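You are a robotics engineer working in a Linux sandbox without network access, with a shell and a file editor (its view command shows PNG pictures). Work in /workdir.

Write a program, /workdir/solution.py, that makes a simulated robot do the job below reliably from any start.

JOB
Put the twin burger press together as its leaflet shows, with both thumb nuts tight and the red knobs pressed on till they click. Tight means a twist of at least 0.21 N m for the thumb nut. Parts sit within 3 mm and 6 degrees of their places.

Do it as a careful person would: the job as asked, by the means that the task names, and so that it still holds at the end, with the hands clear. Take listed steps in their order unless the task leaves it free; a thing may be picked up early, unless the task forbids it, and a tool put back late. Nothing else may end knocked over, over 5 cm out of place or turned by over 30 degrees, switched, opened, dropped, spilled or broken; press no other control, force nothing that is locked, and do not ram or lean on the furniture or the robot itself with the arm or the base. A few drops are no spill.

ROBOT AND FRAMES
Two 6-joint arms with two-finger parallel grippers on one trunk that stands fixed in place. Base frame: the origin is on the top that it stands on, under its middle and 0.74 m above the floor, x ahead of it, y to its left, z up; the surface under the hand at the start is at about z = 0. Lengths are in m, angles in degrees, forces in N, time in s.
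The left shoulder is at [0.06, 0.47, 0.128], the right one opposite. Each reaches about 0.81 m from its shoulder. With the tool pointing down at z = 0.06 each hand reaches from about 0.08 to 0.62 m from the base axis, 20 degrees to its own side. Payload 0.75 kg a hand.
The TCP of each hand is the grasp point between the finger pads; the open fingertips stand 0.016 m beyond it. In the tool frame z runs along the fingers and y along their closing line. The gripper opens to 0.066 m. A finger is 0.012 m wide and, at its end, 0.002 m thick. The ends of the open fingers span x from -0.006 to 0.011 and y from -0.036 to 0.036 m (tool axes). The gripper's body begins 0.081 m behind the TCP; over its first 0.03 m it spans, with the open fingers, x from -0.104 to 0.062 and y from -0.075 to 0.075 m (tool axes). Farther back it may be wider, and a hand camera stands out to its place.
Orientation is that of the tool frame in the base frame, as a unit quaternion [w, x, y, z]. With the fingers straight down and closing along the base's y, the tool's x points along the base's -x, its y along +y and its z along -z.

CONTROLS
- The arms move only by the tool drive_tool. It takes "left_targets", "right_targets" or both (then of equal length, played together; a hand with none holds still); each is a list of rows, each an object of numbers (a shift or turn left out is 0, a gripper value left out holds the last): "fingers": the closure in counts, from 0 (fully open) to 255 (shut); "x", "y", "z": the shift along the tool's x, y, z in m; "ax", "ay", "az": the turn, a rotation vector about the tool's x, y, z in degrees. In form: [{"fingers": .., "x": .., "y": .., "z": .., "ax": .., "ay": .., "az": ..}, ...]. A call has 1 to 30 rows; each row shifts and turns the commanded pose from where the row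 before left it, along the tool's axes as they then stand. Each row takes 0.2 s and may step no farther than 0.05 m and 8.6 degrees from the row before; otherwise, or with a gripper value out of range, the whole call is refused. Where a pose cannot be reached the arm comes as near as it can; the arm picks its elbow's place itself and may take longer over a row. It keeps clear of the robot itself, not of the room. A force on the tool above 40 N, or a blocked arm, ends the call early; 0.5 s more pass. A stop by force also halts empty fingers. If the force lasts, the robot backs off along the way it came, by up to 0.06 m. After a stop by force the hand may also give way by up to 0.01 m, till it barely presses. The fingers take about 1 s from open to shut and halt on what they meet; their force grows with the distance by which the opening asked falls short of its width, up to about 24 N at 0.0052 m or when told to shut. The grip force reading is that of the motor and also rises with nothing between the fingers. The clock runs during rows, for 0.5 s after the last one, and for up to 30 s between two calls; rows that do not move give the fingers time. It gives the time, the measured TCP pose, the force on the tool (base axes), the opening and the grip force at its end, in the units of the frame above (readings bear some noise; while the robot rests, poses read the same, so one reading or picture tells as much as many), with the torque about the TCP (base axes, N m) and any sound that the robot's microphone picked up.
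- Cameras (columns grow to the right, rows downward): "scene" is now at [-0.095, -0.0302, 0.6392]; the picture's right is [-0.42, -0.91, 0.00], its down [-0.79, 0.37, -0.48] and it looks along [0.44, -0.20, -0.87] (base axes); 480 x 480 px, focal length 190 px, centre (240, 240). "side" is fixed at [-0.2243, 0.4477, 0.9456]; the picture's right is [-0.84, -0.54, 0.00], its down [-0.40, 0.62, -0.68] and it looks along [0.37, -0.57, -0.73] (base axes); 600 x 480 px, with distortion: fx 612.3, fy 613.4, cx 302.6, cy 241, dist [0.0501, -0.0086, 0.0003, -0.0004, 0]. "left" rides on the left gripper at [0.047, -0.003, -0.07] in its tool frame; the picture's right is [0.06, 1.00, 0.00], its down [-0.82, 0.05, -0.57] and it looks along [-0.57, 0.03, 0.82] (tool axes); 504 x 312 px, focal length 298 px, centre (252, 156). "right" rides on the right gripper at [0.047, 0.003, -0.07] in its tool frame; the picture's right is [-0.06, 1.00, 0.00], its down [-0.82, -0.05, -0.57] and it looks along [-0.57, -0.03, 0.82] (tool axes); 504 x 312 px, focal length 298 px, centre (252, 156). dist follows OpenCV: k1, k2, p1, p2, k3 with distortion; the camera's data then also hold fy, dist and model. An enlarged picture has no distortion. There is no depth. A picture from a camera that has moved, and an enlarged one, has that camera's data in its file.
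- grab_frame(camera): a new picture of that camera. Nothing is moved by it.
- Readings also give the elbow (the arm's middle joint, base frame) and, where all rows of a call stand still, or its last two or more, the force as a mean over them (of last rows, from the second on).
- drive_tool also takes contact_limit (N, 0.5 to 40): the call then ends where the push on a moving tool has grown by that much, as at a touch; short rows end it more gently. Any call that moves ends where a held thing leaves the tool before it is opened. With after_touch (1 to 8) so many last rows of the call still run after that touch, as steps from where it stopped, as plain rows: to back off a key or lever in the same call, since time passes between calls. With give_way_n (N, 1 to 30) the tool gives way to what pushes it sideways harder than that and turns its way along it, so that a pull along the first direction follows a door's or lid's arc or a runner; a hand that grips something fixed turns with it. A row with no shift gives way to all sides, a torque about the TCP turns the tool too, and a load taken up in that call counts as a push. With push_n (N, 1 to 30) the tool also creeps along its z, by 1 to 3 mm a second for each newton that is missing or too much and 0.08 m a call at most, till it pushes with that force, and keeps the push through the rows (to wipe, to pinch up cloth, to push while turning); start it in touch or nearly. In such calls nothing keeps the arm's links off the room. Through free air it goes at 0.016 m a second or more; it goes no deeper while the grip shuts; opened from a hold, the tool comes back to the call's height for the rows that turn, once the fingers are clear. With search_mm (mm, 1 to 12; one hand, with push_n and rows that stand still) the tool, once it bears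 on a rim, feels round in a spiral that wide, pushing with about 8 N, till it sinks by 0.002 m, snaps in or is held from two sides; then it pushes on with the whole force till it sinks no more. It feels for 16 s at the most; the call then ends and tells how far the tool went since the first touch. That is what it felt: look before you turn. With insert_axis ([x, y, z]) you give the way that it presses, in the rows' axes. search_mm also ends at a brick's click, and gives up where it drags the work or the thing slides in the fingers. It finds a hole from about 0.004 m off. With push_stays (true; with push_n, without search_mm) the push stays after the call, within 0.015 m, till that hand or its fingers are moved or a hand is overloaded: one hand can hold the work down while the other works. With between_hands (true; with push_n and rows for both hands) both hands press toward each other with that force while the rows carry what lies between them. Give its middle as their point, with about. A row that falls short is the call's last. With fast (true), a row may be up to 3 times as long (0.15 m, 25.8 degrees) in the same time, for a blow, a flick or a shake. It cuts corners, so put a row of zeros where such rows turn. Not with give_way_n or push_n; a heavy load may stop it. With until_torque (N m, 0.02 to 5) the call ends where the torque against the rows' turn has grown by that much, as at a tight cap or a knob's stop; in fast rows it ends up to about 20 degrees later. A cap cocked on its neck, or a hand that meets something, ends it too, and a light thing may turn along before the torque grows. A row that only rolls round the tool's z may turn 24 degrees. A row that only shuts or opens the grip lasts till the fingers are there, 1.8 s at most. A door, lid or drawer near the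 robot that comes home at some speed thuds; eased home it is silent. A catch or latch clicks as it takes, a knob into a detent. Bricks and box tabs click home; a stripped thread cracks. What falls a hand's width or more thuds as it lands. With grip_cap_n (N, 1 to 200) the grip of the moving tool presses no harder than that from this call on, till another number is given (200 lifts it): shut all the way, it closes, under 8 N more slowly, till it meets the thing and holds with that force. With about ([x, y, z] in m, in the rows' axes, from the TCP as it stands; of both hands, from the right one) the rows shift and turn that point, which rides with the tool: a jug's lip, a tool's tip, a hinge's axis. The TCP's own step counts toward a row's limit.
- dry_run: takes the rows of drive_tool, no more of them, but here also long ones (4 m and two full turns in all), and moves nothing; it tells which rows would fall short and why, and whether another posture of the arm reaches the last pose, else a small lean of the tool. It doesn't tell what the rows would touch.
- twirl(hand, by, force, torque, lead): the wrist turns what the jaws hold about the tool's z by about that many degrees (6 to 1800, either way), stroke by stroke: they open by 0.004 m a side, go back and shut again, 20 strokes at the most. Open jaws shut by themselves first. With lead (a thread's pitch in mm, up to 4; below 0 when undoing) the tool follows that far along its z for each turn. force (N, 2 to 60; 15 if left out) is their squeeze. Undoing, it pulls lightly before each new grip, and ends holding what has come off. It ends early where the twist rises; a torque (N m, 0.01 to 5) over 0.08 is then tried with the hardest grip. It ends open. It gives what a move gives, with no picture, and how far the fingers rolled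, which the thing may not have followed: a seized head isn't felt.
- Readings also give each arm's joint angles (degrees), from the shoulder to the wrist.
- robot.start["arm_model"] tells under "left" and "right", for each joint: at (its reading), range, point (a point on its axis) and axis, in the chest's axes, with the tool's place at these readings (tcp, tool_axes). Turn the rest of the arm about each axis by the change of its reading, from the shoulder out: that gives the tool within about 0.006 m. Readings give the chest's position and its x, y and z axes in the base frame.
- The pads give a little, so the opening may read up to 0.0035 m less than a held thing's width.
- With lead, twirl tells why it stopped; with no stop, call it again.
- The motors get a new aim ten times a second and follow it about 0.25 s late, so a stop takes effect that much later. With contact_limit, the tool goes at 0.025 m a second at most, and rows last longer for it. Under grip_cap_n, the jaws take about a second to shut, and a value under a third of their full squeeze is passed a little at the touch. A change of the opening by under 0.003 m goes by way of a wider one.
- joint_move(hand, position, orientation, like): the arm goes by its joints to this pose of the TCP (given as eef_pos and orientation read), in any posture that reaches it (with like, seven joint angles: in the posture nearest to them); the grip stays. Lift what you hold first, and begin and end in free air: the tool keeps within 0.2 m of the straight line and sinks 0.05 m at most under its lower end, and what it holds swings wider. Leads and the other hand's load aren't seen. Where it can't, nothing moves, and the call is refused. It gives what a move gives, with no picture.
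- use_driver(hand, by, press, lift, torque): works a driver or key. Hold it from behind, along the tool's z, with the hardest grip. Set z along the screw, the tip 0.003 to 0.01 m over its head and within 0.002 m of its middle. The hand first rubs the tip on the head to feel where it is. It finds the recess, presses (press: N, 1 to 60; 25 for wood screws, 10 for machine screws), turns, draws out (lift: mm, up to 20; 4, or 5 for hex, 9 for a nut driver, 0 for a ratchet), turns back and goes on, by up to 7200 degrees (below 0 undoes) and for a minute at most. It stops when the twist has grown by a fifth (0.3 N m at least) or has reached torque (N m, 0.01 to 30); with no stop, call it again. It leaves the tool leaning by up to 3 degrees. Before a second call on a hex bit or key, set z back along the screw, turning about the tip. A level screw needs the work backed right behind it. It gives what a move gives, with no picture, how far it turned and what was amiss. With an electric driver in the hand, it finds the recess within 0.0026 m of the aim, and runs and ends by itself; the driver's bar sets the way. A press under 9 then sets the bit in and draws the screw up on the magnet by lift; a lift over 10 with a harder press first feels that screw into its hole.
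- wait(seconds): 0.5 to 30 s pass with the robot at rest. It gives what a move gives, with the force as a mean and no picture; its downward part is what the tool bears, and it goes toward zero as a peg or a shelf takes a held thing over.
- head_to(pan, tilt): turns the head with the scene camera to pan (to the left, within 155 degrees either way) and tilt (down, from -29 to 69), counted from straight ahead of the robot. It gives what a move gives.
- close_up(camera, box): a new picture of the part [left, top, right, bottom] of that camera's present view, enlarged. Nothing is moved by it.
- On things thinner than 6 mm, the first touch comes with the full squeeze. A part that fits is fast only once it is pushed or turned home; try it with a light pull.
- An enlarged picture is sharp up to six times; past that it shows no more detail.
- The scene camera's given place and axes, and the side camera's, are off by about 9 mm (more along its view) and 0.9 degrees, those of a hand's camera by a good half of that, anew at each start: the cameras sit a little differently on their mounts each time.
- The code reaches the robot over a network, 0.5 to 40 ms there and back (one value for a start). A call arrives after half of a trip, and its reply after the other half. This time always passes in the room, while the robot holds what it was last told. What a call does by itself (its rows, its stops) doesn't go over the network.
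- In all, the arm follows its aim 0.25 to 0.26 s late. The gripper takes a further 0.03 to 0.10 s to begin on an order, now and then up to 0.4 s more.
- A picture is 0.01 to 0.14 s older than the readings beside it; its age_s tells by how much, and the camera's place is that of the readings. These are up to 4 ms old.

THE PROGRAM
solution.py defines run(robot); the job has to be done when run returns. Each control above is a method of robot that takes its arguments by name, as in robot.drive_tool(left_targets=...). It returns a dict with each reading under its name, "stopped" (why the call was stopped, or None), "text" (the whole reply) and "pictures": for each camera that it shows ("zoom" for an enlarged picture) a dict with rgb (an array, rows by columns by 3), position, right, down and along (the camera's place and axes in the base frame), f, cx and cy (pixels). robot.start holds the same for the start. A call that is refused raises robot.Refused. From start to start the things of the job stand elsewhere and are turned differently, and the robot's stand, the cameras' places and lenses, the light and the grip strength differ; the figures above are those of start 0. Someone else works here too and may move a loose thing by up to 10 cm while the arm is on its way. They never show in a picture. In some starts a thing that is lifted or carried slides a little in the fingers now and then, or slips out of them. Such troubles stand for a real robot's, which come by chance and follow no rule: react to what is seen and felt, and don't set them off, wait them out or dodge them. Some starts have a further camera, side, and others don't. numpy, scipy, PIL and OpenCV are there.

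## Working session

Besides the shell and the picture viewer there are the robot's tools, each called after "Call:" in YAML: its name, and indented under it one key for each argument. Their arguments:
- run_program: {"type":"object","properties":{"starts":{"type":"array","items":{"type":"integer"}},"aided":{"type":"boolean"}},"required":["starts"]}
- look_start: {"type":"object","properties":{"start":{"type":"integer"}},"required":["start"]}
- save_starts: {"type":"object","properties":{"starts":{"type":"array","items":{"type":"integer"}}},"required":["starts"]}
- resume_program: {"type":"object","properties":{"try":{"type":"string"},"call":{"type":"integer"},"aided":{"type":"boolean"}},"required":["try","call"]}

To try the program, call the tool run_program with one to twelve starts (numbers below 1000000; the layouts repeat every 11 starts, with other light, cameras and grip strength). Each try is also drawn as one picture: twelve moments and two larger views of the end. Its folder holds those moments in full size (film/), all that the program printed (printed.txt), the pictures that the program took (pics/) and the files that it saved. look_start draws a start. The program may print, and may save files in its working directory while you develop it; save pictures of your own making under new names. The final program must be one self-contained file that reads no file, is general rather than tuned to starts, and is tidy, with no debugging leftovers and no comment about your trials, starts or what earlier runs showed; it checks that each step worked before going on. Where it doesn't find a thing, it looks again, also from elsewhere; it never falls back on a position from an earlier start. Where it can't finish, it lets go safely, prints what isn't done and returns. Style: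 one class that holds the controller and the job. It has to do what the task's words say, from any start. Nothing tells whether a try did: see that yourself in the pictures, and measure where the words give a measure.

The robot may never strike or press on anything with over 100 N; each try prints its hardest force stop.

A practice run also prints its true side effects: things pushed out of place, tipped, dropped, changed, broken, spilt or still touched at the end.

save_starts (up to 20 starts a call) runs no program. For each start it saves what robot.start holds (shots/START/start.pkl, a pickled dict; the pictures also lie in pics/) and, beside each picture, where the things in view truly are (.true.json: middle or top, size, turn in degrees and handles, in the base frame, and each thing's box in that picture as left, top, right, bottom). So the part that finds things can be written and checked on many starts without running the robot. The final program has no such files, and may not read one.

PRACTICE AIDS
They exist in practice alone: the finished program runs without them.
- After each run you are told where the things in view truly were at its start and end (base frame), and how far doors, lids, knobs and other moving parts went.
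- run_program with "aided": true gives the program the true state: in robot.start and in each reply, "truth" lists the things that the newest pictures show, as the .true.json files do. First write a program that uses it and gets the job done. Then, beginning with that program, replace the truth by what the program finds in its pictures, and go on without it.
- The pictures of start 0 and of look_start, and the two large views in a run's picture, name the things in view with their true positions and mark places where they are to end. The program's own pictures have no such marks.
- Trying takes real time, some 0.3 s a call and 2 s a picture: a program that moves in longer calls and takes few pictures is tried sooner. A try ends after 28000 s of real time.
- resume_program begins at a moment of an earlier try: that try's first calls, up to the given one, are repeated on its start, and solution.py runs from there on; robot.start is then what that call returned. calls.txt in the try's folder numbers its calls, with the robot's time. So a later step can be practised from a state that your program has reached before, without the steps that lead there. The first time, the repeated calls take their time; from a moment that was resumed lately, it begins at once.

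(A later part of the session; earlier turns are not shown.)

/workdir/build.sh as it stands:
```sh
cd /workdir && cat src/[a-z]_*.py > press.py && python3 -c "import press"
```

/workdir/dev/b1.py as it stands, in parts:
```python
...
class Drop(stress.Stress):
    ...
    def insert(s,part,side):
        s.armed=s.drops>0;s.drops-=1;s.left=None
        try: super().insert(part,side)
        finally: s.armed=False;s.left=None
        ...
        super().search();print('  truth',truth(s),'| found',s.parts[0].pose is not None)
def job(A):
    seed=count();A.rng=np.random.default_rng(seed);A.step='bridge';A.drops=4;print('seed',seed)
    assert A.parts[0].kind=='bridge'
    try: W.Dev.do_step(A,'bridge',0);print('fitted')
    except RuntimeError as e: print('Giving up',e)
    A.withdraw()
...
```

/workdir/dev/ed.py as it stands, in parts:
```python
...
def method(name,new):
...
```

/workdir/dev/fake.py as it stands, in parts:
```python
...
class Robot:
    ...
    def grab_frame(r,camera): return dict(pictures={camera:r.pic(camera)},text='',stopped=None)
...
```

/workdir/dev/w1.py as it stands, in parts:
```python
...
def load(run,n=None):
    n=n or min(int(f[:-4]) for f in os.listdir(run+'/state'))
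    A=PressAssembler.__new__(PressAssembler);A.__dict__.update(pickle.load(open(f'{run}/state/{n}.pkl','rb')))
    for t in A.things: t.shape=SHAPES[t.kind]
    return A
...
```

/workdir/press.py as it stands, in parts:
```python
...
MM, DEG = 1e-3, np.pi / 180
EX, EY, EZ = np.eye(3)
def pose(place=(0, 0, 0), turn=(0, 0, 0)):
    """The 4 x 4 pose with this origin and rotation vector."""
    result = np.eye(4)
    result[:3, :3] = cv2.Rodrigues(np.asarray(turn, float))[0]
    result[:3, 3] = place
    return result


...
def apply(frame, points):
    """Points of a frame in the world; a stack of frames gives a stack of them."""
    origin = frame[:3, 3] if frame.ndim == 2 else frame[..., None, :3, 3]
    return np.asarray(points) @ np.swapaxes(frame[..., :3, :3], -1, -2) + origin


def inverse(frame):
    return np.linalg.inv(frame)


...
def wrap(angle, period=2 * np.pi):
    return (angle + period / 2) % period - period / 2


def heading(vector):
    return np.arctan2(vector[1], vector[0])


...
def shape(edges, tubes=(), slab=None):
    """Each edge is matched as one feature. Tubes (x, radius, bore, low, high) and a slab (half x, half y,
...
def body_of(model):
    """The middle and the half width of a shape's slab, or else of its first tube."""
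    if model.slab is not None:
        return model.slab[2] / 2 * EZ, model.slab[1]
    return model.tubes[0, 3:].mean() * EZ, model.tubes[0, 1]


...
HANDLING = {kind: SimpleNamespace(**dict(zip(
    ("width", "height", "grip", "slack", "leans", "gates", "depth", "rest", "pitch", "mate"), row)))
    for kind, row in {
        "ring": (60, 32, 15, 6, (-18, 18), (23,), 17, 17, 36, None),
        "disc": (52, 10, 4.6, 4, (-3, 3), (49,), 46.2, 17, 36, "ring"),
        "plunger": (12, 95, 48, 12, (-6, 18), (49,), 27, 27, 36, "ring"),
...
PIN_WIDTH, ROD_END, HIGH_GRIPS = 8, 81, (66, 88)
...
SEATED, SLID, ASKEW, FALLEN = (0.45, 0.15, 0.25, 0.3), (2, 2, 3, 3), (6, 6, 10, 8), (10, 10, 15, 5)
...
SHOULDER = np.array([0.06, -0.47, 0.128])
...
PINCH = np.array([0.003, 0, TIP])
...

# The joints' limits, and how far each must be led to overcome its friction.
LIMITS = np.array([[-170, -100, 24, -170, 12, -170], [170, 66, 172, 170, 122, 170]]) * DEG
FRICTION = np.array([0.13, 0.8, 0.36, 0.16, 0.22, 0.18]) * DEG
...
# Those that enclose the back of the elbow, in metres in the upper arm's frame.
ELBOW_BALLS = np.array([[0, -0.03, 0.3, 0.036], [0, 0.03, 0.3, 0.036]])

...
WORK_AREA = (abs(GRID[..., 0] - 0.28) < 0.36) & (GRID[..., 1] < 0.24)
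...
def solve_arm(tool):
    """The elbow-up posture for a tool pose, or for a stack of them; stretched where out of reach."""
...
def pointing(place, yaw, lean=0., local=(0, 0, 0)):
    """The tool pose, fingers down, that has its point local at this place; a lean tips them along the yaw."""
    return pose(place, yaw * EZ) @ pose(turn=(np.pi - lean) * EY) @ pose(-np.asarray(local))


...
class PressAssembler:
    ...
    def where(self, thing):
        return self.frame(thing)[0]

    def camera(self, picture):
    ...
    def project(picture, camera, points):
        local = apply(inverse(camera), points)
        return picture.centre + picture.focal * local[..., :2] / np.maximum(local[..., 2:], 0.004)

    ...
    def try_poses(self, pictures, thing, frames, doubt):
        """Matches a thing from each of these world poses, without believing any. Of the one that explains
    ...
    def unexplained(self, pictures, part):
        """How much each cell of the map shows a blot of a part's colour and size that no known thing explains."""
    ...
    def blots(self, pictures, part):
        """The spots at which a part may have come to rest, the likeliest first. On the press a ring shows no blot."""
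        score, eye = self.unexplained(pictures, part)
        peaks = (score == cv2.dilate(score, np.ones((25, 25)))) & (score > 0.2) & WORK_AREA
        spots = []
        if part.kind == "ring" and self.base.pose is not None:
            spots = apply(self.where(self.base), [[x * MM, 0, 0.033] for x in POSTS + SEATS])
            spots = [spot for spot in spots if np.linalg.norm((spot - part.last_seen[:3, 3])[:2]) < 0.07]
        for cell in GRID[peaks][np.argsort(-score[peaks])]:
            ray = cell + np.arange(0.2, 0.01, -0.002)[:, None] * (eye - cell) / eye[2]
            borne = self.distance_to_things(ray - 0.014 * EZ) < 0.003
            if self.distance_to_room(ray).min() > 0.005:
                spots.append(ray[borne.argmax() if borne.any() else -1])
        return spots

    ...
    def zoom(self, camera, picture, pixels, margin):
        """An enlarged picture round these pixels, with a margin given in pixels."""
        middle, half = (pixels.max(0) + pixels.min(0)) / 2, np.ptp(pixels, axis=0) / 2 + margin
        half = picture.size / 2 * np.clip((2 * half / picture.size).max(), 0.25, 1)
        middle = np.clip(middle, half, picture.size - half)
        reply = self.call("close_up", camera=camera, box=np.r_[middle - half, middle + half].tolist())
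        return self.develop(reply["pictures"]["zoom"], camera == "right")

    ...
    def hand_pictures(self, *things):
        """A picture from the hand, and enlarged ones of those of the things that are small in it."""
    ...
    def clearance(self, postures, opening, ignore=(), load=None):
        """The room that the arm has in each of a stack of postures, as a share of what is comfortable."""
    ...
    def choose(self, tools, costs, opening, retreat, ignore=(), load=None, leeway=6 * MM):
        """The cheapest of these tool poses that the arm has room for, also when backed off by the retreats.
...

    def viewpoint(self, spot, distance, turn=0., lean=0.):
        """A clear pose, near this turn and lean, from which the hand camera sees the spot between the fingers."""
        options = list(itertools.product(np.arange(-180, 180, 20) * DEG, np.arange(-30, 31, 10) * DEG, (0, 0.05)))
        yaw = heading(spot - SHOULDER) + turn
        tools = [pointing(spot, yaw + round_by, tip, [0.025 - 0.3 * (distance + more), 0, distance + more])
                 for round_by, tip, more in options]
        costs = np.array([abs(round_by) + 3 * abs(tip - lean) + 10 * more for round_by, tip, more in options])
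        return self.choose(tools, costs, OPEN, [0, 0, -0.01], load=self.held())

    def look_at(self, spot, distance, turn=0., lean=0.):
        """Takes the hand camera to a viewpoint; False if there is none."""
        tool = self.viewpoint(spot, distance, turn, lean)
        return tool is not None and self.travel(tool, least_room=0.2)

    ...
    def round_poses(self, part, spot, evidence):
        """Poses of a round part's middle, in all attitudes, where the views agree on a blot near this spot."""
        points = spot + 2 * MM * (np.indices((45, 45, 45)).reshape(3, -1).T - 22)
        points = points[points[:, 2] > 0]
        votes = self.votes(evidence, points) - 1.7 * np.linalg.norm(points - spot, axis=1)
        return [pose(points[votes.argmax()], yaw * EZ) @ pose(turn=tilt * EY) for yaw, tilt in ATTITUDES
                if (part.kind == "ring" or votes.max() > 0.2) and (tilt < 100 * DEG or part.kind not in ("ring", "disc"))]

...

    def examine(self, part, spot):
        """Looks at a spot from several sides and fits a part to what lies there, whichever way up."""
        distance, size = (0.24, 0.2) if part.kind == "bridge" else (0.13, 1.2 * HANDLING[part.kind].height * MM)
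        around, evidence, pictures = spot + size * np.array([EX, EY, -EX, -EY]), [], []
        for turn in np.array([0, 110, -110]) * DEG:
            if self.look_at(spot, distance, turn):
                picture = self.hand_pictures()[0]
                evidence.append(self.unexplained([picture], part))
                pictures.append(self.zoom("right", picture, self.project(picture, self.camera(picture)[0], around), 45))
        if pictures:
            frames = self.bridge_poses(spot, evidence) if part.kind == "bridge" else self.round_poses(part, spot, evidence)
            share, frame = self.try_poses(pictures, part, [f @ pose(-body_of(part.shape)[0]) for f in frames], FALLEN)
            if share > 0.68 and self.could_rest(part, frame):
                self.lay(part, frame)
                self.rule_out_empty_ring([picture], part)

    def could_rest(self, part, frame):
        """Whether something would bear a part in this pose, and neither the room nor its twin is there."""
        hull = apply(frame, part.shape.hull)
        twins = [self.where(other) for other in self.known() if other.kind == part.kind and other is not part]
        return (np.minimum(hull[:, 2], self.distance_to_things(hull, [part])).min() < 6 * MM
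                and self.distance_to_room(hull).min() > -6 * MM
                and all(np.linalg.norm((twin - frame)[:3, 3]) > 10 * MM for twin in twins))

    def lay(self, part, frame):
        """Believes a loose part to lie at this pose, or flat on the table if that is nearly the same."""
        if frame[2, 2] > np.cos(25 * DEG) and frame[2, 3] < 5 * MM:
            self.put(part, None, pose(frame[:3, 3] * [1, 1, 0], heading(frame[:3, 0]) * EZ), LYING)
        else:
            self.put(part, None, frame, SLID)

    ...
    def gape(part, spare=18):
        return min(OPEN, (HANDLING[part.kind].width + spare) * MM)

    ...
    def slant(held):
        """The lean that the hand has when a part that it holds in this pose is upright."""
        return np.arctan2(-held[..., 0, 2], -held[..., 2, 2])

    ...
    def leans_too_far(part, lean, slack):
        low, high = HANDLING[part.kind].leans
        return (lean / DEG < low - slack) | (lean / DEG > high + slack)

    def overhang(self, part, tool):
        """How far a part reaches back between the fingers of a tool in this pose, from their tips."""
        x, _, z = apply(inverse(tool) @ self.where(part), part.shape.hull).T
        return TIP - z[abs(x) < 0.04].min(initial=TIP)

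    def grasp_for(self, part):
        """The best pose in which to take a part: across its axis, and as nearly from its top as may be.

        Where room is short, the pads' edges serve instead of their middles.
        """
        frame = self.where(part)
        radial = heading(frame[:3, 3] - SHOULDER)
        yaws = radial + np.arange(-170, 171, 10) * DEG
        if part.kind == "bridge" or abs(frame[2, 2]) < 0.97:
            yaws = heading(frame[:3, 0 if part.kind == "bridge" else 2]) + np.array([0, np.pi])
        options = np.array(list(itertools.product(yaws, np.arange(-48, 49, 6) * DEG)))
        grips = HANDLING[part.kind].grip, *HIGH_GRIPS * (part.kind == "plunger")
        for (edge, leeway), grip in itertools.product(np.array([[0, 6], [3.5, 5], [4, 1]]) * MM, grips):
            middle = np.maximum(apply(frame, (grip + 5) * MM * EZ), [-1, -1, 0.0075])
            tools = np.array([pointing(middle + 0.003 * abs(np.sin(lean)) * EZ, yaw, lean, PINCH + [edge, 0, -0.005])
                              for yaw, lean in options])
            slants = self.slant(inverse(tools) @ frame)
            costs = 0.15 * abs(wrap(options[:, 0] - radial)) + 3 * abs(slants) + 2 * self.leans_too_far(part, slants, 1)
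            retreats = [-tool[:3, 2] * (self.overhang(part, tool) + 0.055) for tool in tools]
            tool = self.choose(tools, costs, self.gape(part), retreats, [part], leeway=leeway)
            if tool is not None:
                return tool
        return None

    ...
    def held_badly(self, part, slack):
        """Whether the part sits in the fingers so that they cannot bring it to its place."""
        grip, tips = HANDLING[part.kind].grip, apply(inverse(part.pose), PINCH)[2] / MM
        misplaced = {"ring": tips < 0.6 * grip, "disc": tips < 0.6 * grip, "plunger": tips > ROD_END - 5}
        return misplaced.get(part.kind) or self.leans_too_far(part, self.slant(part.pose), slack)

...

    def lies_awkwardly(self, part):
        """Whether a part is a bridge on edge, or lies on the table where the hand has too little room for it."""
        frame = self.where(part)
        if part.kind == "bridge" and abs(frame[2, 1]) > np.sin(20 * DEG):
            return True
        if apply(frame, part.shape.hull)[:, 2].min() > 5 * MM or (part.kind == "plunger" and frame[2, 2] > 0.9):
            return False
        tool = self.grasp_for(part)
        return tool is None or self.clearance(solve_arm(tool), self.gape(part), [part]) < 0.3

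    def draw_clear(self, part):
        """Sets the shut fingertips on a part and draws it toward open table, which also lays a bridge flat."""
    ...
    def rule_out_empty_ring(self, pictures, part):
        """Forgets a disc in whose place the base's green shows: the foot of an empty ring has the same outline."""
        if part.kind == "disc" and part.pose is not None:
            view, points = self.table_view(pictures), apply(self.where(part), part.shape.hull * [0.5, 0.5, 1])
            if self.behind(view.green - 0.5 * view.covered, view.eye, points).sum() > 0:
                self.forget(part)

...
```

Call:
resume_program:
  try: "048_start15"
  call: 392
  aided: true

```text
start 15: the program ran to its end; ended at 3871 s after 1606 calls; force stops 0; side effects: none; picture: runs/053_start15/film.png
truly, at the start (base frame, m): press base middle [0.192, -0.173, 0.051], turned -17.0 degrees; press bridge middle [0.398, -0.017, 0.005], turned -87.0 degrees; mould ring middle [0.356, -0.303, 0.016], turned 26.0 degrees; mould disc middle [0.32, 0.099, 0.005], turned 172.0 degrees; press plunger middle [0.212, -0.021, 0.047], turned -147.0 degrees; mould ring middle [0.328, 0.001, 0.016], turned -100.0 degrees; mould disc middle [0.22, 0.095, 0.005], turned 48.0 degrees; press plunger middle [0.107, -0.301, 0.047], turned -123.0 degrees; thumb nut middle [0.005, -0.355, 0.008], turned -100.0 degrees; push knob middle [0.495, -0.429, 0.013], turned -101.0 degrees; thumb nut middle [0.323, -0.485, 0.008], turned -39.0 degrees; push knob middle [0.198, -0.426, 0.013], turned -134.0 degrees; pump stand middle [0.333, 0.41, 0.02], turned -90.0 degrees; pump barrel middle [0.419, 0.265, 0.067], turned 90.0 degrees; pump barrel middle [0.371, 0.265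, 0.067], turned 90.0 degrees; pump plunger middle [0.323, 0.265, 0.061], turned 90.0 degrees
truly, at the end (base frame, m): press base middle [0.192, -0.173, 0.051], turned -17.0 degrees; press bridge middle [0.178, -0.119, 0.043], turned 113.0 degrees; mould ring middle [0.227, -0.184, 0.033], turned 121.0 degrees; press plunger middle [0.227, -0.183, 0.074], turned -74.0 degrees; mould ring middle [0.157, -0.164, 0.033], turned -136.0 degrees; press plunger middle [0.156, -0.164, 0.074], turned -28.0 degrees; thumb nut middle [0.005, -0.355, 0.008], turned -100.0 degrees; push knob middle [0.495, -0.429, 0.013], turned -101.0 degrees; thumb nut middle [0.323, -0.485, 0.008], turned -39.0 degrees; push knob middle [0.198, -0.426, 0.013], turned -134.0 degrees; pump stand middle [0.333, 0.41, 0.02], turned -90.0 degrees; pump barrel middle [0.419, 0.265, 0.067], turned 90.0 degrees; pump barrel middle [0.371, 0.265, 0.067], turned 90.0 degrees; pump plunger middle [0.323, 0.265, 0.061], turned 90.0 degrees; drip pan middle [0.216, 0.41, 0.008], turned -92.0 degrees; sauce pump leaflet middle [0.649, 0.41, 0.133], turned -90.0 degrees
seed 2
Setback with a bridge: the arm stopped: INJECTED drop.
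  truth [ -68 -125   14] yaw 52 tilt 6 z [0.0, 0.028] | found True
Setback with a bridge: the arm stopped: INJECTED drop.
  truth [ -31 -102    5] yaw 15 tilt 0 z [0.0, 0.01] | found True
Setback with a bridge: the arm stopped: INJECTED drop.
  truth [-14 -93   5] yaw -1 tilt 0 z [0.0, 0.01] | found True
Setback with a bridge: the arm stopped: INJECTED drop.
Setback with a bridge: the arm did not get where it was sent.
Setback with a bridge: the arm stopped: stopped in row 12 (right hand): the arm was blocked (upper arm on something outside); the commanded pose is now the measured one.
Setback with a bridge: the arm did not get where it was sent.
  truth [ 26 -53  43] yaw -51 tilt 148 z [0.0, 0.086] | found True
  truth [ 26 -53  43] yaw -51 tilt 148 z [0.0, 0.086] | found False
Setback with a bridge: the bridge is not where it was left.
  truth [ 26 -53  43] yaw -51 tilt 148 z [0.0, 0.086] | found True
  truth [ 26 -53  43] yaw -51 tilt 148 z [0.0, 0.086] | found True
  truth [ 26 -53  43] yaw -51 tilt 148 z [0.0, 0.086] | found True
  truth [ 26 -53  43] yaw -51 tilt 148 z [0.0, 0.086] | found True
  truth [ 26 -53  43] yaw -51 tilt 148 z [0.0, 0.086] | found False
Setback with a bridge: the bridge is not where it was left.
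Giving up the bridge could not be fitted
```

```bash
cd /workdir && grep -n -E "DROP|!!" runs/053_start15/log.txt | cut -c1-130 | head -12; n=$(grep "DROP" runs/053_start15/log.txt | tail -1 | awk '{print $1}'); awk -v a=$n '$1>=a && $1<=a+32' runs/053_start15/log.txt | grep -v -E "NO .* on base|DRY" | sed -E 's/ +/ /g; s/\[ /[/g' | cut -c1-190 | head -50
```

```text
29: 419  508.9    DROP bridge from [ 234.7 -123.3  157.9] open 0.0 truth [289 -74  14] t6
31: 419  508.9    !! insert the arm stopped: INJECTED drop
79: 471  590.4    DROP bridge from [ 208.  -139.6  163.7] open 0.0 truth [247 -87   5] t0
81: 471  590.4    !! insert the arm stopped: INJECTED drop
146: 533  691.3    DROP bridge from [ 188.  -177.1  160.6] open 0.0 truth [228 -91   5] t0
148: 533  691.3    !! insert the arm stopped: INJECTED drop
209: 590  788.7    DROP bridge from [ 188.9 -116.3  155.2] open 0.0 truth [ 178 -119   43] t148
211: 590  788.7    !! insert the arm stopped: INJECTED drop
390: 754 1149.7      !! examine the arm did not get where it was sent
431: 798 1244.0      !! examine the arm stopped: stopped in row 12 (right hand): the arm was blocked (upper arm on something outsi
446: 804 1258.4     !! search the arm did not get where it was sent
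1914:1977 3849.4   !! do_step the bridge could not be fitted
 590 788.7 DROP bridge from [188.9 -116.3 155.2] open 0.0 truth [178 -119 43] t148
 590 788.7 move 44 to [191.7 -177.2 175.2] err [-2.6 63.5 -1.2] lag 0.0 F [-0.5 1.2 0.3]
 590 788.7 !! insert the arm stopped: INJECTED drop
 590 788.7 >> recover bridge 0 bridge
 591 790.0 FORGET bridge
 592 791.1 grip 12 -> 12.0
 592 791.1 >> back_off 0.03
 593 792.7 move 3 to [189.3 -114.3 182.6] err [-0.1 -0.6 -1.8] lag 0.2 F [-0.5 -1.5 -1.5]
 594 794.2 grip 66 -> 65.4
 594 794.2 >> seek_on_press bridge 0
 594 794.2 >> search
 595 799.3 move 20 to [340. -440. 270.] err [1.3 0.6 -3.6] lag 0.5 F [2.7 0.2 1.1]
 602 799.3 fit#159 bridge NO 0.57 at [189.1 -119.8 0. ] d [0. 0. 0.] tilt [0. 0.] 
 602 799.3 fit#160 bridge NO 0.47 at [181.6 -106.8 0. ] d [0. 0. 0.] tilt [0. 0.] 
 602 799.3 fit#161 bridge NO 0.47 at [196.6 -132.8 0. ] d [0. 0. 0.] tilt [0. 0.] 
 602 799.3 fit#162 bridge NO 0.31 at [174.1 -93.8 0. ] d [0. 0. 0.] tilt [0. 0.] 
 602 799.3 fit#163 bridge NO 0.47 at [204.1 -145.8 0. ] d [0. 0. 0.] tilt [0. 0.] 
 602 799.3 fit#164 bridge NO 0.36 at [166.6 -80.8 0. ] d [0. 0. 0.] tilt [0. 0.] 
 602 799.3 fit#165 bridge NO 0.38 at [211.6 -158.8 0. ] d [0. 0. 0.] tilt [0. 0.] 
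 602 799.3 blots bridge [185 -114 12] [162 -71 12] [-75 -402 12] [-75 -314 12] [215 219 12]
 602 799.3 >> examine bridge
 603 799.3 choose q [70.6 -5.3 91.6 -0. 93.8 0. ] lean 0 room 5.08
 604 807.3 move 18 to [169.7 -158. 252. ] err [2.1 -1.3 -0.6] lag 0.7 F [-0.7 -2.3 -1.4]
 607 807.3 choose q [64.2 7.5 75.9 0. 96.6 -116.4] lean 0 room 6.20
 608 813.6 move 24 to [232.3 -113.1 252. ] err [-1.8 1.1 -0.8] lag 0.7 F [-2.1 -3.1 -1.9]
 611 813.6 choose q [77. 7.5 75.9 -0. 96.6 116.4] lean 0 room 3.77
 613 824.9 move 46 to [148.9 -83.9 252. ] err [0.4 1.1 -1.1] lag 1.1 F [-0.4 -1.6 -1. ]
 615 824.9 try#166 bridge n=35 8s 0.57 tilt 95 yaw -152 [180 -144 77] top 0.75
 615 824.9 >> examine bridge
 616 824.9 choose q [75.7 1.2 83.9 0. 94.8 -0. ] lean 0 room 3.68
 617 840.1 move 24 to [150.1 -116.5 252. ] err [-0.2 0. 0.3] lag 0.9 F [0.5 3.1 1.8]
 620 840.1 choose q [69.8 14.8 65.8 0. 99.4 -115.9] lean 0 room 4.34
 621 846.4 move 24 to [208.5 -66.3 252. ] err [-0. -1.4 -0.5] lag 0.9 F [-1.5 -3.3 -2. ]
```

```bash
cd /workdir && awk '$1>=622 && $1<=830' runs/053_start15/log.txt | grep -E "try#|LAY|blots|!!|>> (examine|draw_clear|take)|TIGHT" | sed -E 's/ +/ /g; s/\[ /[/g' | cut -c1-140 | head -40; sed -n '386,390p;426,431p' runs/053_start15/log.txt | sed -E 's/ +/ /g; s/\[ /[/g' | cut -c1-200; python3 - <<'E'
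import cv2,numpy as np
a=cv2.imread('runs/053_start15/ov/166.jpg');print(a.shape);cv2.imwrite('tmp/a.png',a)
E
```

```text
 628 857.6 try#167 bridge n=35 9s 0.49 tilt 85 yaw 25 [124 -66 78] top 0.62
 628 857.6 >> examine bridge
 646 906.3 blots bridge [543 211 12] [465 -166 12] [183 -114 12]
 646 906.3 >> examine bridge
 646 906.3 >> examine bridge
 659 928.9 try#169 bridge n=35 9s 0.54 tilt 88 yaw -175 [478 -207 15] top 1.00
 668 961.6 blots bridge [183 -115 12] [55 -209 12]
 668 961.6 >> examine bridge
 681 984.4 try#219 bridge n=35 6s 0.90 tilt 123 yaw 1 [-22 -324 90] top 0.90
 684 998.0 blots bridge [472 -290 12] [470 -266 12]
 684 998.0 >> examine bridge
 697 1019.2 try#220 bridge n=35 9s 0.66 tilt 97 yaw -176 [479 -227 19] top 0.98
 697 1019.2 >> examine bridge
 710 1052.7 try#221 bridge n=35 8s 0.46 tilt 53 yaw -175 [486 -253 14] top 0.99
 714 1070.0 blots bridge [96 9 12] [155 -68 12] [152 82 12] [161 212 12] [157 126 12] [109 212 12] [109 186 12]
 714 1070.0 >> examine bridge
 727 1091.0 try#222 bridge n=35 6s 0.58 tilt 97 yaw 91 [44 -44 106] top 0.58
 727 1091.0 >> examine bridge
 740 1117.7 try#223 bridge n=35 7s 0.26 tilt 73 yaw -140 [97 11 80] top 0.36
 746 1139.0 blots bridge [-66 14 12] [183 -115 12] [-72 -221 12]
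 746 1139.0 >> examine bridge
 754 1149.7 !! examine the arm did not get where it was sent
 769 1167.6 blots bridge [185 -114 12] [162 -72 12] [-75 -402 12] [-75 -314 12] [215 219 12]
 769 1167.6 >> examine bridge
 782 1193.0 try#238 bridge n=35 8s 0.72 tilt 98 yaw -150 [161 -114 94] top 0.75
 782 1193.0 >> examine bridge
 795 1225.2 try#239 bridge n=35 8s 0.59 tilt 98 yaw -153 [137 -60 90] top 0.62
 795 1225.2 >> examine bridge
 798 1244.0 !! examine the arm stopped: stopped in row 12 (right hand): the arm was blocked (upper arm on something outside); the commanded 
 804 1258.4 !! search the arm did not get where it was sent
 816 1265.1 blots bridge [185 -114 12] [162 -71 12] [-75 -402 12] [-75 -314 12] [215 219 12]
 816 1265.1 >> examine bridge
 829 1290.8 try#247 bridge n=35 8s 0.70 tilt 99 yaw -150 [160 -111 80] top 0.70
 829 1290.8 LAY bridge [160. -110.8 80.1] tilt 99 yaw -150
 829 1290.8 >> draw_clear bridge
 751 1144.3 DRY row 1, 2, 3, 4, 5, 6, 7, 8, 9 (row 1: the arm would meet the robot's body; short by 0.012 m
 752 1144.3 choose q [125.6 23. 60.1 -30.2 96.4 -92.6] lean 30 room 3.27
 753 1149.0 CALL drive_tool {} right hand out of reach, approached as far as the arm can: row 18 (row 18: the arm would meet the robot's body; short by 0.005 m and 8.0 degrees) tool [-106.8 -60.4 235.
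 754 1149.7 move 26 to [-131.1 -30.9 243.3] err [24.3 -29.3 -7.6] lag 0.0 F [2.5 -6.7 -2.2]
 754 1149.7 !! examine the arm did not get where it was sent
 795 1225.2 try#239 bridge n=35 8s 0.59 tilt 98 yaw -153 [137 -60 90] top 0.62
 795 1225.2 >> examine bridge
 796 1225.2 choose q [166.2 -46.7 112.1 -0. 114.6 32.8] lean 0 room 1.19
 798 1244.0 CALL drive_tool {} the right upper arm leant on something, up to 54 N | hardest press of base, trunk or arm so far: 53 N | stopped in row 12 (right hand): the arm was blocked (upper arm on
 798 1244.0 move 29 to [-32.7 -447.3 302. ] err [3.1 17.4 -9.8] lag 0.0 F [-1.9 -4.9 -0.8]
 798 1244.0 !! examine the arm stopped: stopped in row 12 (right hand): the arm was blocked (upper arm on something outside); the commanded pose is now the measured one
(312, 1512, 3)
```

View /workdir/tmp/a.png

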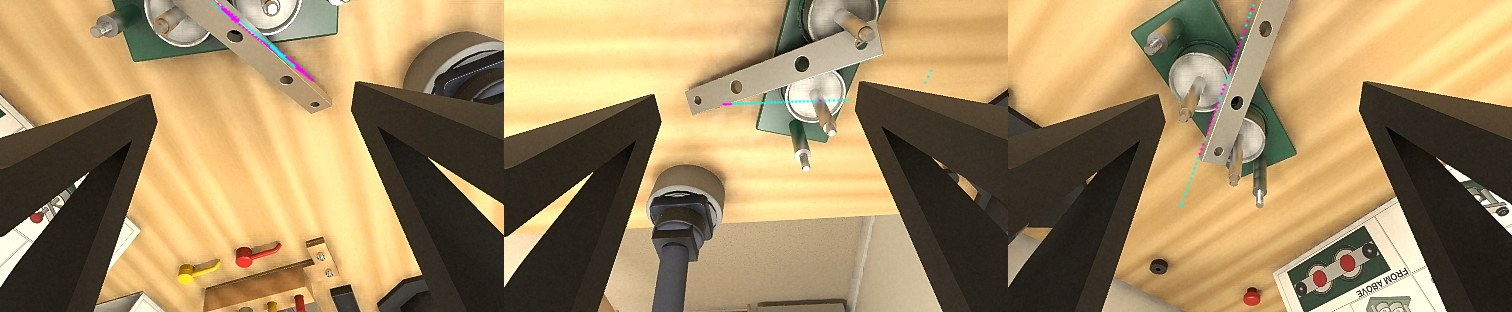

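```bash
cd /workdir && python3 - <<'E'
import glob,pickle,numpy as np
rows=[]
for f in sorted(glob.glob('runs/03[17]_*/raw.pkl')+glob.glob('runs/048_*/raw.pkl')+glob.glob('runs/038_*/raw.pkl')):
    q=np.array([r[3]['right_joint angles'] for r in pickle.load(open(f,'rb')) if 'right_joint angles' in r[3]])
    rows.append((f[5:16],q[:,0].min(),q[:,0].max(),q[:,1].min(),q[q[:,1].argmin(),0]))
rows.sort(key=lambda r:-r[2]);print([(r[0],r[2]) for r in rows[:8]])
rows.sort(key=lambda r:r[3]);print([(r[0],r[3],r[4]) for r in rows[:10]])
print(min(r[1] for r in rows))
E
awk '$1>=795 && $1<=805' runs/053_start15/log.txt | cut -c1-330 | sed -E 's/ +/ /g' | head -12; python3 - <<'E'
import pickle
for r in pickle.load(open('/workdir/runs/053_start15/raw.pkl','rb')):
    if 793<=r[0]<=799 and 'right_joint angles' in r[3]: print(r[0],r[1],r[3]['right_joint angles'],r[3]['right_elbow'])
E
```

```text
[('048_start18', np.float64(126.7)), ('031_start59', np.float64(115.0)), ('037_start4/', np.float64(114.8)), ('048_start15', np.float64(114.7)), ('048_start11', np.float64(103.6)), ('031_start66', np.float64(103.2)), ('037_start2/', np.float64(98.8)), ('031_start57', np.float64(98.0))]
[('048_start18', np.float64(-61.6), np.float64(-70.7)), ('048_start14', np.float64(-55.2), np.float64(-10.9)), ('031_start58', np.float64(-53.9), np.float64(-0.9)), ('037_start62', np.float64(-51.1), np.float64(-56.9)), ('038_start8/', np.float64(-50.7), np.float64(-21.7)), ('037_start2/', np.float64(-50.3), np.float64(-19.2)), ('048_start13', np.float64(-50.0), np.float64(-45.4)), ('031_start57', np.float64(-48.8), np.float64(-48.8)), ('031_start61', np.float64(-40.7), np.float64(-30.8)), ('037_start1/', np.float64(-39.2), np.float64(15.3))]
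-71.2
 795 1225.2 try#239 bridge n=35 8s 0.59 tilt 98 yaw -153 [137 -60 90] top 0.62
 795 1225.2 >> examine bridge
 796 1225.2 choose q [166.2 -46.7 112.1 -0. 114.6 32.8] lean 0 room 1.19
 798 1244.0 CALL drive_tool {} the right upper arm leant on something, up to 54 N | hardest press of base, trunk or arm so far: 53 N | stopped in row 12 (right hand): the arm was blocked (upper arm on something outside); the commanded pose is now the measured one tool [ -29.6 -429.9 292.2] open 0.0654
 798 1244.0 move 29 to [ -32.7 -447.3 302. ] err [ 3.1 17.4 -9.8] lag 0.0 F [-1.9 -4.9 -0.8]
 798 1244.0 !! examine the arm stopped: stopped in row 12 (right hand): the arm was blocked (upper arm on something outside); the commanded pose is now the measured one
 798 1244.0 >> recover bridge 0 bridge
 799 1245.3 CALL drive_tool {} the right upper arm leant on something, up to 23 N | hardest press of base, trunk or arm so far: 53 N tool [ -34.9 -442.7 294. ] open 0.0654
 800 1246.2 CALL drive_tool {} hardest press of base, trunk or arm so far: 53 N tool [ -35. -442.7 294.2] open 0.0654
 800 1246.2 grip 77 -> 65.4
 800 1246.2 >> back_off 0.03
 801 1247.8 CALL drive_tool {} hardest press of base, trunk or arm so far: 53 N tool [ -41.9 -454.3 307.5] open 0.0654
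793 drive_tool [79.4, 14.0, 0.0, 67.2, 4.5, 98.8, 118.4] [0.084, -0.342, 0.4051]
797 drive_tool [151.7, -28.8, 0.0, 95.1, 3.6, 112.9, 46.2] [0.142, -0.5141, 0.4199]
798 drive_tool [163.1, -45.3, 0.0, 113.8, -0.3, 114.8, 26.6] [0.224, -0.52, 0.381]
799 drive_tool [164.3, -45.3, 0.0, 113.3, 3.4, 114.6, 33.8] [0.2249, -0.5161, 0.3811]
```

```bash
cd /workdir && python3 - <<'E'
import sys; sys.path.insert(0,'dev'); from ed import *
sub("LIMITS = np.array([[-170, -100, 24, -170, 12, -170], [170, 66, 172, 170, 122, 170]]) * DEG","LIMITS = np.array([[-90, -100, 24, -170, 12, -170], [130, 66, 172, 170, 122, 170]]) * DEG")
sub("# The joints' limits, and how far","# The joints' working ranges, and how far")
sub("ELBOW_BALLS = np.array([[0, -0.03, 0.3, 0.036], [0, 0.03, 0.3, 0.036]])","ELBOW_BALLS = np.array([[0, -0.04, 0.3, 0.036], [0, 0.04, 0.3, 0.036]])")
sub("peaks = (score == cv2.dilate(score, np.ones((25, 25)))) & (score > 0.2) & WORK_AREA","peaks = (score == cv2.dilate(score, np.ones((25, 25)))) & (score > 0.2)\n        peaks &= ndimage.binary_erosion(WORK_AREA, iterations=20)")
sub('''    def viewpoint(self, spot, distance, turn=0., lean=0.):
        """A clear pose, near this turn and lean, from which the hand camera sees the spot between the fingers."""
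''','''    def viewpoint(self, spot, distance, turn, lean, slope):
        """A clear pose, near this turn and lean, from which the hand camera sees the spot between the fingers.

        The greater the slope, the nearer the spot is to the picture's middle.
        """
''')
sub("[0.025 - 0.3 * (distance + more), 0, distance + more]","[0.025 - slope * (distance + more), 0, distance + more]")
sub('''    def look_at(self, spot, distance, turn=0., lean=0.):''','''    def look_at(self, spot, distance, turn=0., lean=0., slope=0.3):''')
sub("tool = self.viewpoint(spot, distance, turn, lean)","tool = self.viewpoint(spot, distance, turn, lean, slope)")
method('examine','''
    def examine(self, part, spot):
        """Looks at a spot from several sides and fits a part to what lies there, whichever way up."""
        long, evidence, pictures = part.kind == "bridge", [], []
        distance, slope, size = (0.24, 0.6, 0.2) if long else (0.13, 0.3, 1.2 * HANDLING[part.kind].height * MM)
        around = spot + size * np.array([EX, EY, -EX, -EY])
        for turn in np.array([0, 110, -110]) * DEG:
            if self.look_at(spot, distance, turn, slope=slope):
                picture = self.hand_pictures()[0]
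                evidence.append(self.unexplained([picture], part))
                pictures.append(self.zoom("right", picture, self.project(picture, self.camera(picture)[0], around), 45))
        if pictures:
            frames = self.bridge_poses(spot, evidence) if long else self.round_poses(part, spot, evidence)
            share, frame = self.try_poses(pictures, part, [f @ pose(-body_of(part.shape)[0]) for f in frames], FALLEN)
            if share > 0.68 and self.could_rest(part, frame):
                self.lay(part, frame)
                self.rule_out_empty_ring([picture], part)
''')
method('grasp_for','''
    def holds_on(self, part, height):
        """Frames about whose y axes the fingers may close on a part at this height, and their costs."""
        frame = self.where(part)
        if part.kind == "bridge":
            options = list(itertools.product((0, 0.03, -0.03, 0.055, -0.055, 0.08, -0.08), (0, np.pi)))
            return [(frame @ pose([shift, 0, height], yaw * EZ), 50 * abs(shift)) for shift, yaw in options]
        yaws = heading(frame[:3, 3] - SHOULDER) + np.arange(-170, 171, 10) * DEG
        if abs(frame[2, 2]) < 0.97:
            yaws = heading(frame[:3, 2]) + np.array([0, np.pi])
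        return [(pose(np.maximum(apply(frame, height * EZ), [-1, -1, 0.0075]), yaw * EZ), 0) for yaw in yaws]

    def grasp_for(self, part):
        """The best pose in which to take a part: across its axis, and as nearly from its top as may be.

        Where room is short, the pads' edges serve instead of their middles.
        """
        frame = self.where(part)
        radial = heading(frame[:3, 3] - SHOULDER)
        grips = HANDLING[part.kind].grip, *HIGH_GRIPS * (part.kind == "plunger")
        for (edge, leeway), grip in itertools.product(np.array([[0, 6], [3.5, 5], [4, 1]]) * MM, grips):
            options = list(itertools.product(self.holds_on(part, (grip + 5) * MM), np.arange(-48, 49, 6) * DEG))
            tools = np.array([hold @ pointing(0.003 * abs(np.sin(lean)) * EZ, 0, lean, PINCH + [edge, 0, -0.005])
                              for (hold, _), lean in options])
            slants = self.slant(inverse(tools) @ frame)
            costs = np.array([cost + 0.15 * abs(wrap(heading(hold[:3, 0]) - radial)) for (hold, cost), _ in options])
            costs += 3 * abs(slants) + 2 * self.leans_too_far(part, slants, 1)
            retreats = [-tool[:3, 2] * (self.overhang(part, tool) + 0.055) for tool in tools]
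            tool = self.choose(tools, costs, self.gape(part), retreats, [part], leeway=leeway)
            if tool is not None:
                return tool
        return None
''')
sub('''        grip, tips = HANDLING[part.kind].grip, apply(inverse(part.pose), PINCH)[2] / MM
        misplaced = {"ring": tips < 0.6 * grip, "disc": tips < 0.6 * grip, "plunger": tips > ROD_END - 5}
''','''        grip, (aside, _, tips) = HANDLING[part.kind].grip, apply(inverse(part.pose), PINCH) / MM
        misplaced = {"ring": tips < 0.6 * grip, "disc": tips < 0.6 * grip, "plunger": tips > ROD_END - 5,
                     "bridge": abs(aside) > 22 or abs(part.pose[1, 2]) > np.sin(12 * DEG)}
''')
method('lies_awkwardly','''
    def lies_awkwardly(self, part):
        """Whether a part is a bridge on edge, or lies where the hand has too little room for it."""
        frame, tool = self.where(part), self.grasp_for(part)
        if part.kind == "bridge":
            if abs(frame[2, 1]) > min(np.sin(35 * DEG), (apply(frame, 5 * MM * EZ)[2] - 3 * MM) / (self.gape(part) / 2)):
                return True
        elif apply(frame, part.shape.hull)[:, 2].min() > 5 * MM or (part.kind == "plunger" and frame[2, 2] > 0.9):
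            return False
        return tool is None or self.clearance(solve_arm(tool), self.gape(part), [part]) < 0.3
''')
s=open('dev/b1.py').read()
s=s.replace("def job(A):","""    def unexplained(s,pictures,part):
        s.wide=(getattr(s,'wide',[])+[pictures[0]])[-3:];return super().unexplained(pictures,part)
    def bridge_poses(s,spot,evidence):
        st={k:v for k,v in s.__dict__.items() if k not in('robot','f','raw','setbacks','first_survey','reading','rng')}
        t=[t for t in s.robot.grab_frame(camera='scene')['truth'] if t['name']=='press bridge']
        st['wide']=[SimpleNamespace(**{k:v for k,v in vars(p).items() if k not in('slopes','grain')}) for p in s.wide[-len(evidence):]]
        st['reading']={k:v for k,v in s.reading.items() if k!='pictures'}
        if len(glob.glob('ex_*.pkl'))<8: pickle.dump((st,spot,t),open(f'ex_{s.n}.pkl','wb'))
        return super().bridge_poses(spot,evidence)
    def recover(s,*a):
        s.count=getattr(s,'count',0)+1
        if s.count-(4-max(s.drops,0))>2: raise KeyError('enough')
        super().recover(*a)
    def examine(s,*a):
        s.looks=getattr(s,'looks',0)+1
        if s.looks>14: raise KeyError('enough')
        super().examine(*a)
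def job(A):""")
open('dev/b1.py','w').write(s)
E
sh build.sh; echo 1 > dev/n.txt
```

```text
(no output)
```

Call:
resume_program:
  try: "048_start15"
  call: 392
  aided: true

```text
start 15: the program ran to its end; ended at 1301 s after 467 calls; force stops 0; side effects: none; picture: runs/054_start15/film.png
truly, at the start (base frame, m): press base middle [0.192, -0.173, 0.051], turned -17.0 degrees; press bridge middle [0.398, -0.017, 0.005], turned -87.0 degrees; mould ring middle [0.356, -0.303, 0.016], turned 26.0 degrees; mould disc middle [0.32, 0.099, 0.005], turned 172.0 degrees; press plunger middle [0.212, -0.021, 0.047], turned -147.0 degrees; mould ring middle [0.328, 0.001, 0.016], turned -100.0 degrees; mould disc middle [0.22, 0.095, 0.005], turned 48.0 degrees; press plunger middle [0.107, -0.301, 0.047], turned -123.0 degrees; thumb nut middle [0.005, -0.355, 0.008], turned -100.0 degrees; push knob middle [0.495, -0.429, 0.013], turned -101.0 degrees; thumb nut middle [0.323, -0.485, 0.008], turned -39.0 degrees; push knob middle [0.198, -0.426, 0.013], turned -134.0 degrees; pump stand middle [0.333, 0.41, 0.02], turned -90.0 degrees; pump barrel middle [0.419, 0.265, 0.067], turned 90.0 degrees; pump barrel middle [0.371, 0.265, 0.067], turned 90.0 degrees; pump plunger middle [0.323, 0.265, 0.061], turned 90.0 degrees
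truly, at the end (base frame, m): press base middle [0.192, -0.173, 0.051], turned -17.0 degrees; press bridge middle [0.223, -0.16, 0.087], turned 6.0 degrees; mould ring middle [0.226, -0.185, 0.033], turned 119.0 degrees; press plunger middle [0.226, -0.185, 0.074], turned -71.0 degrees; mould ring middle [0.162, -0.163, 0.04], turned -136.0 degrees; mould disc middle [0.157, -0.164, 0.022], turned -61.0 degrees; press plunger middle [0.18, -0.163, 0.08], turned -32.0 degrees; thumb nut middle [0.005, -0.355, 0.008], turned -100.0 degrees; push knob middle [0.495, -0.429, 0.013], turned -101.0 degrees; thumb nut middle [0.323, -0.485, 0.008], turned -39.0 degrees; push knob middle [0.198, -0.426, 0.013], turned -134.0 degrees; pump stand middle [0.333, 0.41, 0.02], turned -90.0 degrees; pump barrel middle [0.419, 0.265, 0.067], turned 90.0 degrees; pump barrel middle [0.371, 0.265, 0.067], turned 90.0 degrees; pump plunger middle [0.323, 0.265, 0.061], turned 90.0 degrees; drip pan middle [0.216, 0.41, 0.008], turned -92.0 degrees
seed 1
Setback with a bridge: the arm stopped: INJECTED drop.
  truth [-28 -74   5] yaw 3 tilt 180 z [0.0, 0.01] | found True
  truth  | found True
Setback with a bridge: the arm stopped: INJECTED drop.
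  truth [   5 -135    5] yaw -1 tilt 180 z [0.0, 0.01] | found True
Setback with a bridge: the arm stopped: INJECTED drop.
  truth [ 11 -86   5] yaw -1 tilt 180 z [0.0, 0.01] | found True
Setback with a bridge: the arm stopped: INJECTED drop.
  truth [-28 -25  87] yaw 21 tilt 138 z [0.015, 0.16] | found True
CRASHED KeyError('enough')
```

Call:
resume_program:
  try: "048_start15"
  call: 392
  aided: true

```text
start 15: the program ran to its end; ended at 1036 s after 394 calls; force stops 0; side effects: none; picture: runs/055_start15/film.png
truly, at the start (base frame, m): press base middle [0.192, -0.173, 0.051], turned -17.0 degrees; press bridge middle [0.398, -0.017, 0.005], turned -87.0 degrees; mould ring middle [0.356, -0.303, 0.016], turned 26.0 degrees; mould disc middle [0.32, 0.099, 0.005], turned 172.0 degrees; press plunger middle [0.212, -0.021, 0.047], turned -147.0 degrees; mould ring middle [0.328, 0.001, 0.016], turned -100.0 degrees; mould disc middle [0.22, 0.095, 0.005], turned 48.0 degrees; press plunger middle [0.107, -0.301, 0.047], turned -123.0 degrees; thumb nut middle [0.005, -0.355, 0.008], turned -100.0 degrees; push knob middle [0.495, -0.429, 0.013], turned -101.0 degrees; thumb nut middle [0.323, -0.485, 0.008], turned -39.0 degrees; push knob middle [0.198, -0.426, 0.013], turned -134.0 degrees; pump stand middle [0.333, 0.41, 0.02], turned -90.0 degrees; pump barrel middle [0.419, 0.265, 0.067], turned 90.0 degrees; pump barrel middle [0.371, 0.265, 0.067], turned 90.0 degrees; pump plunger middle [0.323, 0.265, 0.061], turned 90.0 degrees
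truly, at the end (base frame, m): press base middle [0.192, -0.173, 0.051], turned -17.0 degrees; press bridge middle [0.193, -0.173, 0.085], turned -17.0 degrees; mould ring middle [0.226, -0.183, 0.033], turned 119.0 degrees; press plunger middle [0.227, -0.183, 0.074], turned -70.0 degrees; mould ring middle [0.157, -0.163, 0.033], turned -136.0 degrees; press plunger middle [0.158, -0.163, 0.074], turned -27.0 degrees; thumb nut middle [0.005, -0.355, 0.008], turned -100.0 degrees; push knob middle [0.495, -0.429, 0.013], turned -101.0 degrees; thumb nut middle [0.323, -0.485, 0.008], turned -39.0 degrees; push knob middle [0.198, -0.426, 0.013], turned -134.0 degrees; pump stand middle [0.333, 0.41, 0.02], turned -90.0 degrees; pump barrel middle [0.419, 0.265, 0.067], turned 90.0 degrees; pump barrel middle [0.371, 0.265, 0.067], turned 90.0 degrees; pump plunger middle [0.323, 0.265, 0.061], turned 90.0 degrees; drip pan middle [0.216, 0.41, 0.008], turned -92.0 degrees; sauce pump leaflet middle [0.649, 0.41, 0.133], turned -90.0 degrees
seed 2
Setback with a bridge: the arm stopped: INJECTED drop.
  truth [ -61 -138    5] yaw 44 tilt 0 z [0.0, 0.01] | found True
Setback with a bridge: the arm stopped: INJECTED drop.
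  truth [-23 -97   5] yaw 6 tilt 0 z [0.0, 0.01] | found True
Setback with a bridge: the arm stopped: INJECTED drop.
  truth [ -9 -85   5] yaw -3 tilt 0 z [0.0, 0.01] | found True
Setback with a bridge: the arm stopped: INJECTED drop.
  truth [ 6 43 40] yaw 71 tilt 155 z [0.0, 0.081] | found True
fitted
```

```bash
cd /workdir && dev/S 054_start15 420 500 | grep -v -E "ok (1.00|0.9)"; awk '/>> draw_clear/{f=1} f&&/>> search/{exit} f' runs/054_start15/log.txt | cut -c1-170 | sed -E 's/ +/ /g'; n=$(grep DROP runs/054_start15/log.txt | tail -1 | awk '{print $1}'); dev/S 054_start15 $n | grep -v ">> examine" | head -30
```

```text
 436 530.6 >> examine bridge
 450 557.4 try#126 bridge n=35 8s 0.98 tilt 1 yaw 77 [232 -116 -1] top 0.98
 450 557.4 LAY bridge [232.2 -115.6 -0.5] tilt 1 yaw 77
 456 573.6 >> draw_clear bridge
 464 590.3 CALL drive_tool {'push_n': 5} tool [260.6 -61.1 26.3] open 0.0
 475 601.1 >> examine bridge
 488 625.7 try#131 bridge n=35 8s 0.94 tilt 1 yaw 80 [249 -77 -1] top 0.96
 488 625.7 LAY bridge [248.6 -77.3 -0.9] tilt 1 yaw 80
 489 625.7 >> take bridge
 456 573.6 >> draw_clear bridge
 457 573.6 choose q [ 63.7 18.1 106.1 -0. 55.8 23.7] lean 0 room 0.94
 458 576.1 grip 0 -> 0.0
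 459 578.9 move 9 to [ 236.4 -113.5 56. ] err [-0.6 -0.5 -1.9] lag 0.9 F [-1.6 -2.7 0.2]
 460 580.8 move 5 to [ 236.4 -113.5 46.1] err [-0.4 -0.1 -0.2] lag 0.9 F [0.1 0.2 1.4]
 461 582.8 move 5 to [ 236.4 -113.5 37.9] err [-0.1 0. 0.7] lag 0.9 F [0. 0.7 1.4]
 462 584.7 move 5 to [ 236.4 -113.5 30.6] err [-0.2 0.1 0.3] lag 0.8 F [0.3 0.3 1.1]
 463 586.2 move 3 to [ 236.4 -113.5 26. ] err [ 1.5 -1.1 0.3] lag 0.6 F [0.5 0.5 1.3]
 463 586.2 FORGET bridge
 464 590.3 CALL drive_tool {'push_n': 5} tool [260.6 -61.1 26.3] open 0.0
 464 590.3 >> back_off 0.03998728983736918
 465 592.2 move 5 to [260.6 -61.1 56. ] err [ -0.8 0.4 -12. ] lag 1.9 F [-0.2 -0. -1.9]
 466 593.8 move 3 to [260.6 -61.1 56. ] err [-0.2 0.5 -0.5] lag 2.1 F [ 1.3 3.2 -1. ]
 467 595.5 grip 66 -> 66.0
 630 861.6 DROP bridge from [188.8 -176.6 160.5] open 0.0 truth [223 -160 87] t138
 630 861.6 !! insert the arm stopped: INJECTED drop
 663 911.1 try#181 bridge n=35 7s 0.53 tilt 50 yaw 3 [379 -142 93] top 0.65
 679 947.2 try#182 bridge n=35 8s 0.34 tilt 88 yaw -147 [168 -200 99] top 0.43
 694 983.7 try#183 bridge n=35 8s 0.12 tilt 68 yaw 64 [-24 -70 75] top 0.47
 717 1038.1 try#226 bridge n=35 7s 0.26 tilt 92 yaw 116 [184 -200 82] top 0.70
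 731 1070.7 try#227 bridge n=35 7s 0.46 tilt 59 yaw -51 [190 -160 88] top 0.51
 747 1104.4 try#228 bridge n=35 8s 0.38 tilt 35 yaw -176 [488 -264 9] top 0.96
 763 1141.0 try#229 bridge n=35 8s 0.53 tilt 84 yaw -89 [45 -26 95] top 0.63
 776 1169.7 try#230 bridge n=35 8s 0.16 tilt 89 yaw -3 [76 77 15] top 0.86
 798 1222.3 try#238 bridge n=35 8s 0.68 tilt 87 yaw 90 [62 -69 91] top 0.68
 798 1222.3 LAY bridge [62.5 -68.8 91.3] tilt 87 yaw 90
 798 1222.3 choose None
 798 1222.3 choose None
 798 1222.3 choose None
 798 1222.3 >> draw_clear bridge
 806 1248.4 CALL drive_tool {'push_n': 5} tool [27.4 -120.7 64.6] open 0.0
 831 1285.5 try#239 bridge n=35 6s 0.34 tilt 53 yaw -4 [387 -110 84] top 0.53
 835 1301.1 Traceback (most recent call last):
 835 1301.1 errors [2. 0. -0. -4.8 -0.2 -2.7] [-0.9 5.7 -2.1] wall 0.13358162299338322 real 813.9516031742096
```

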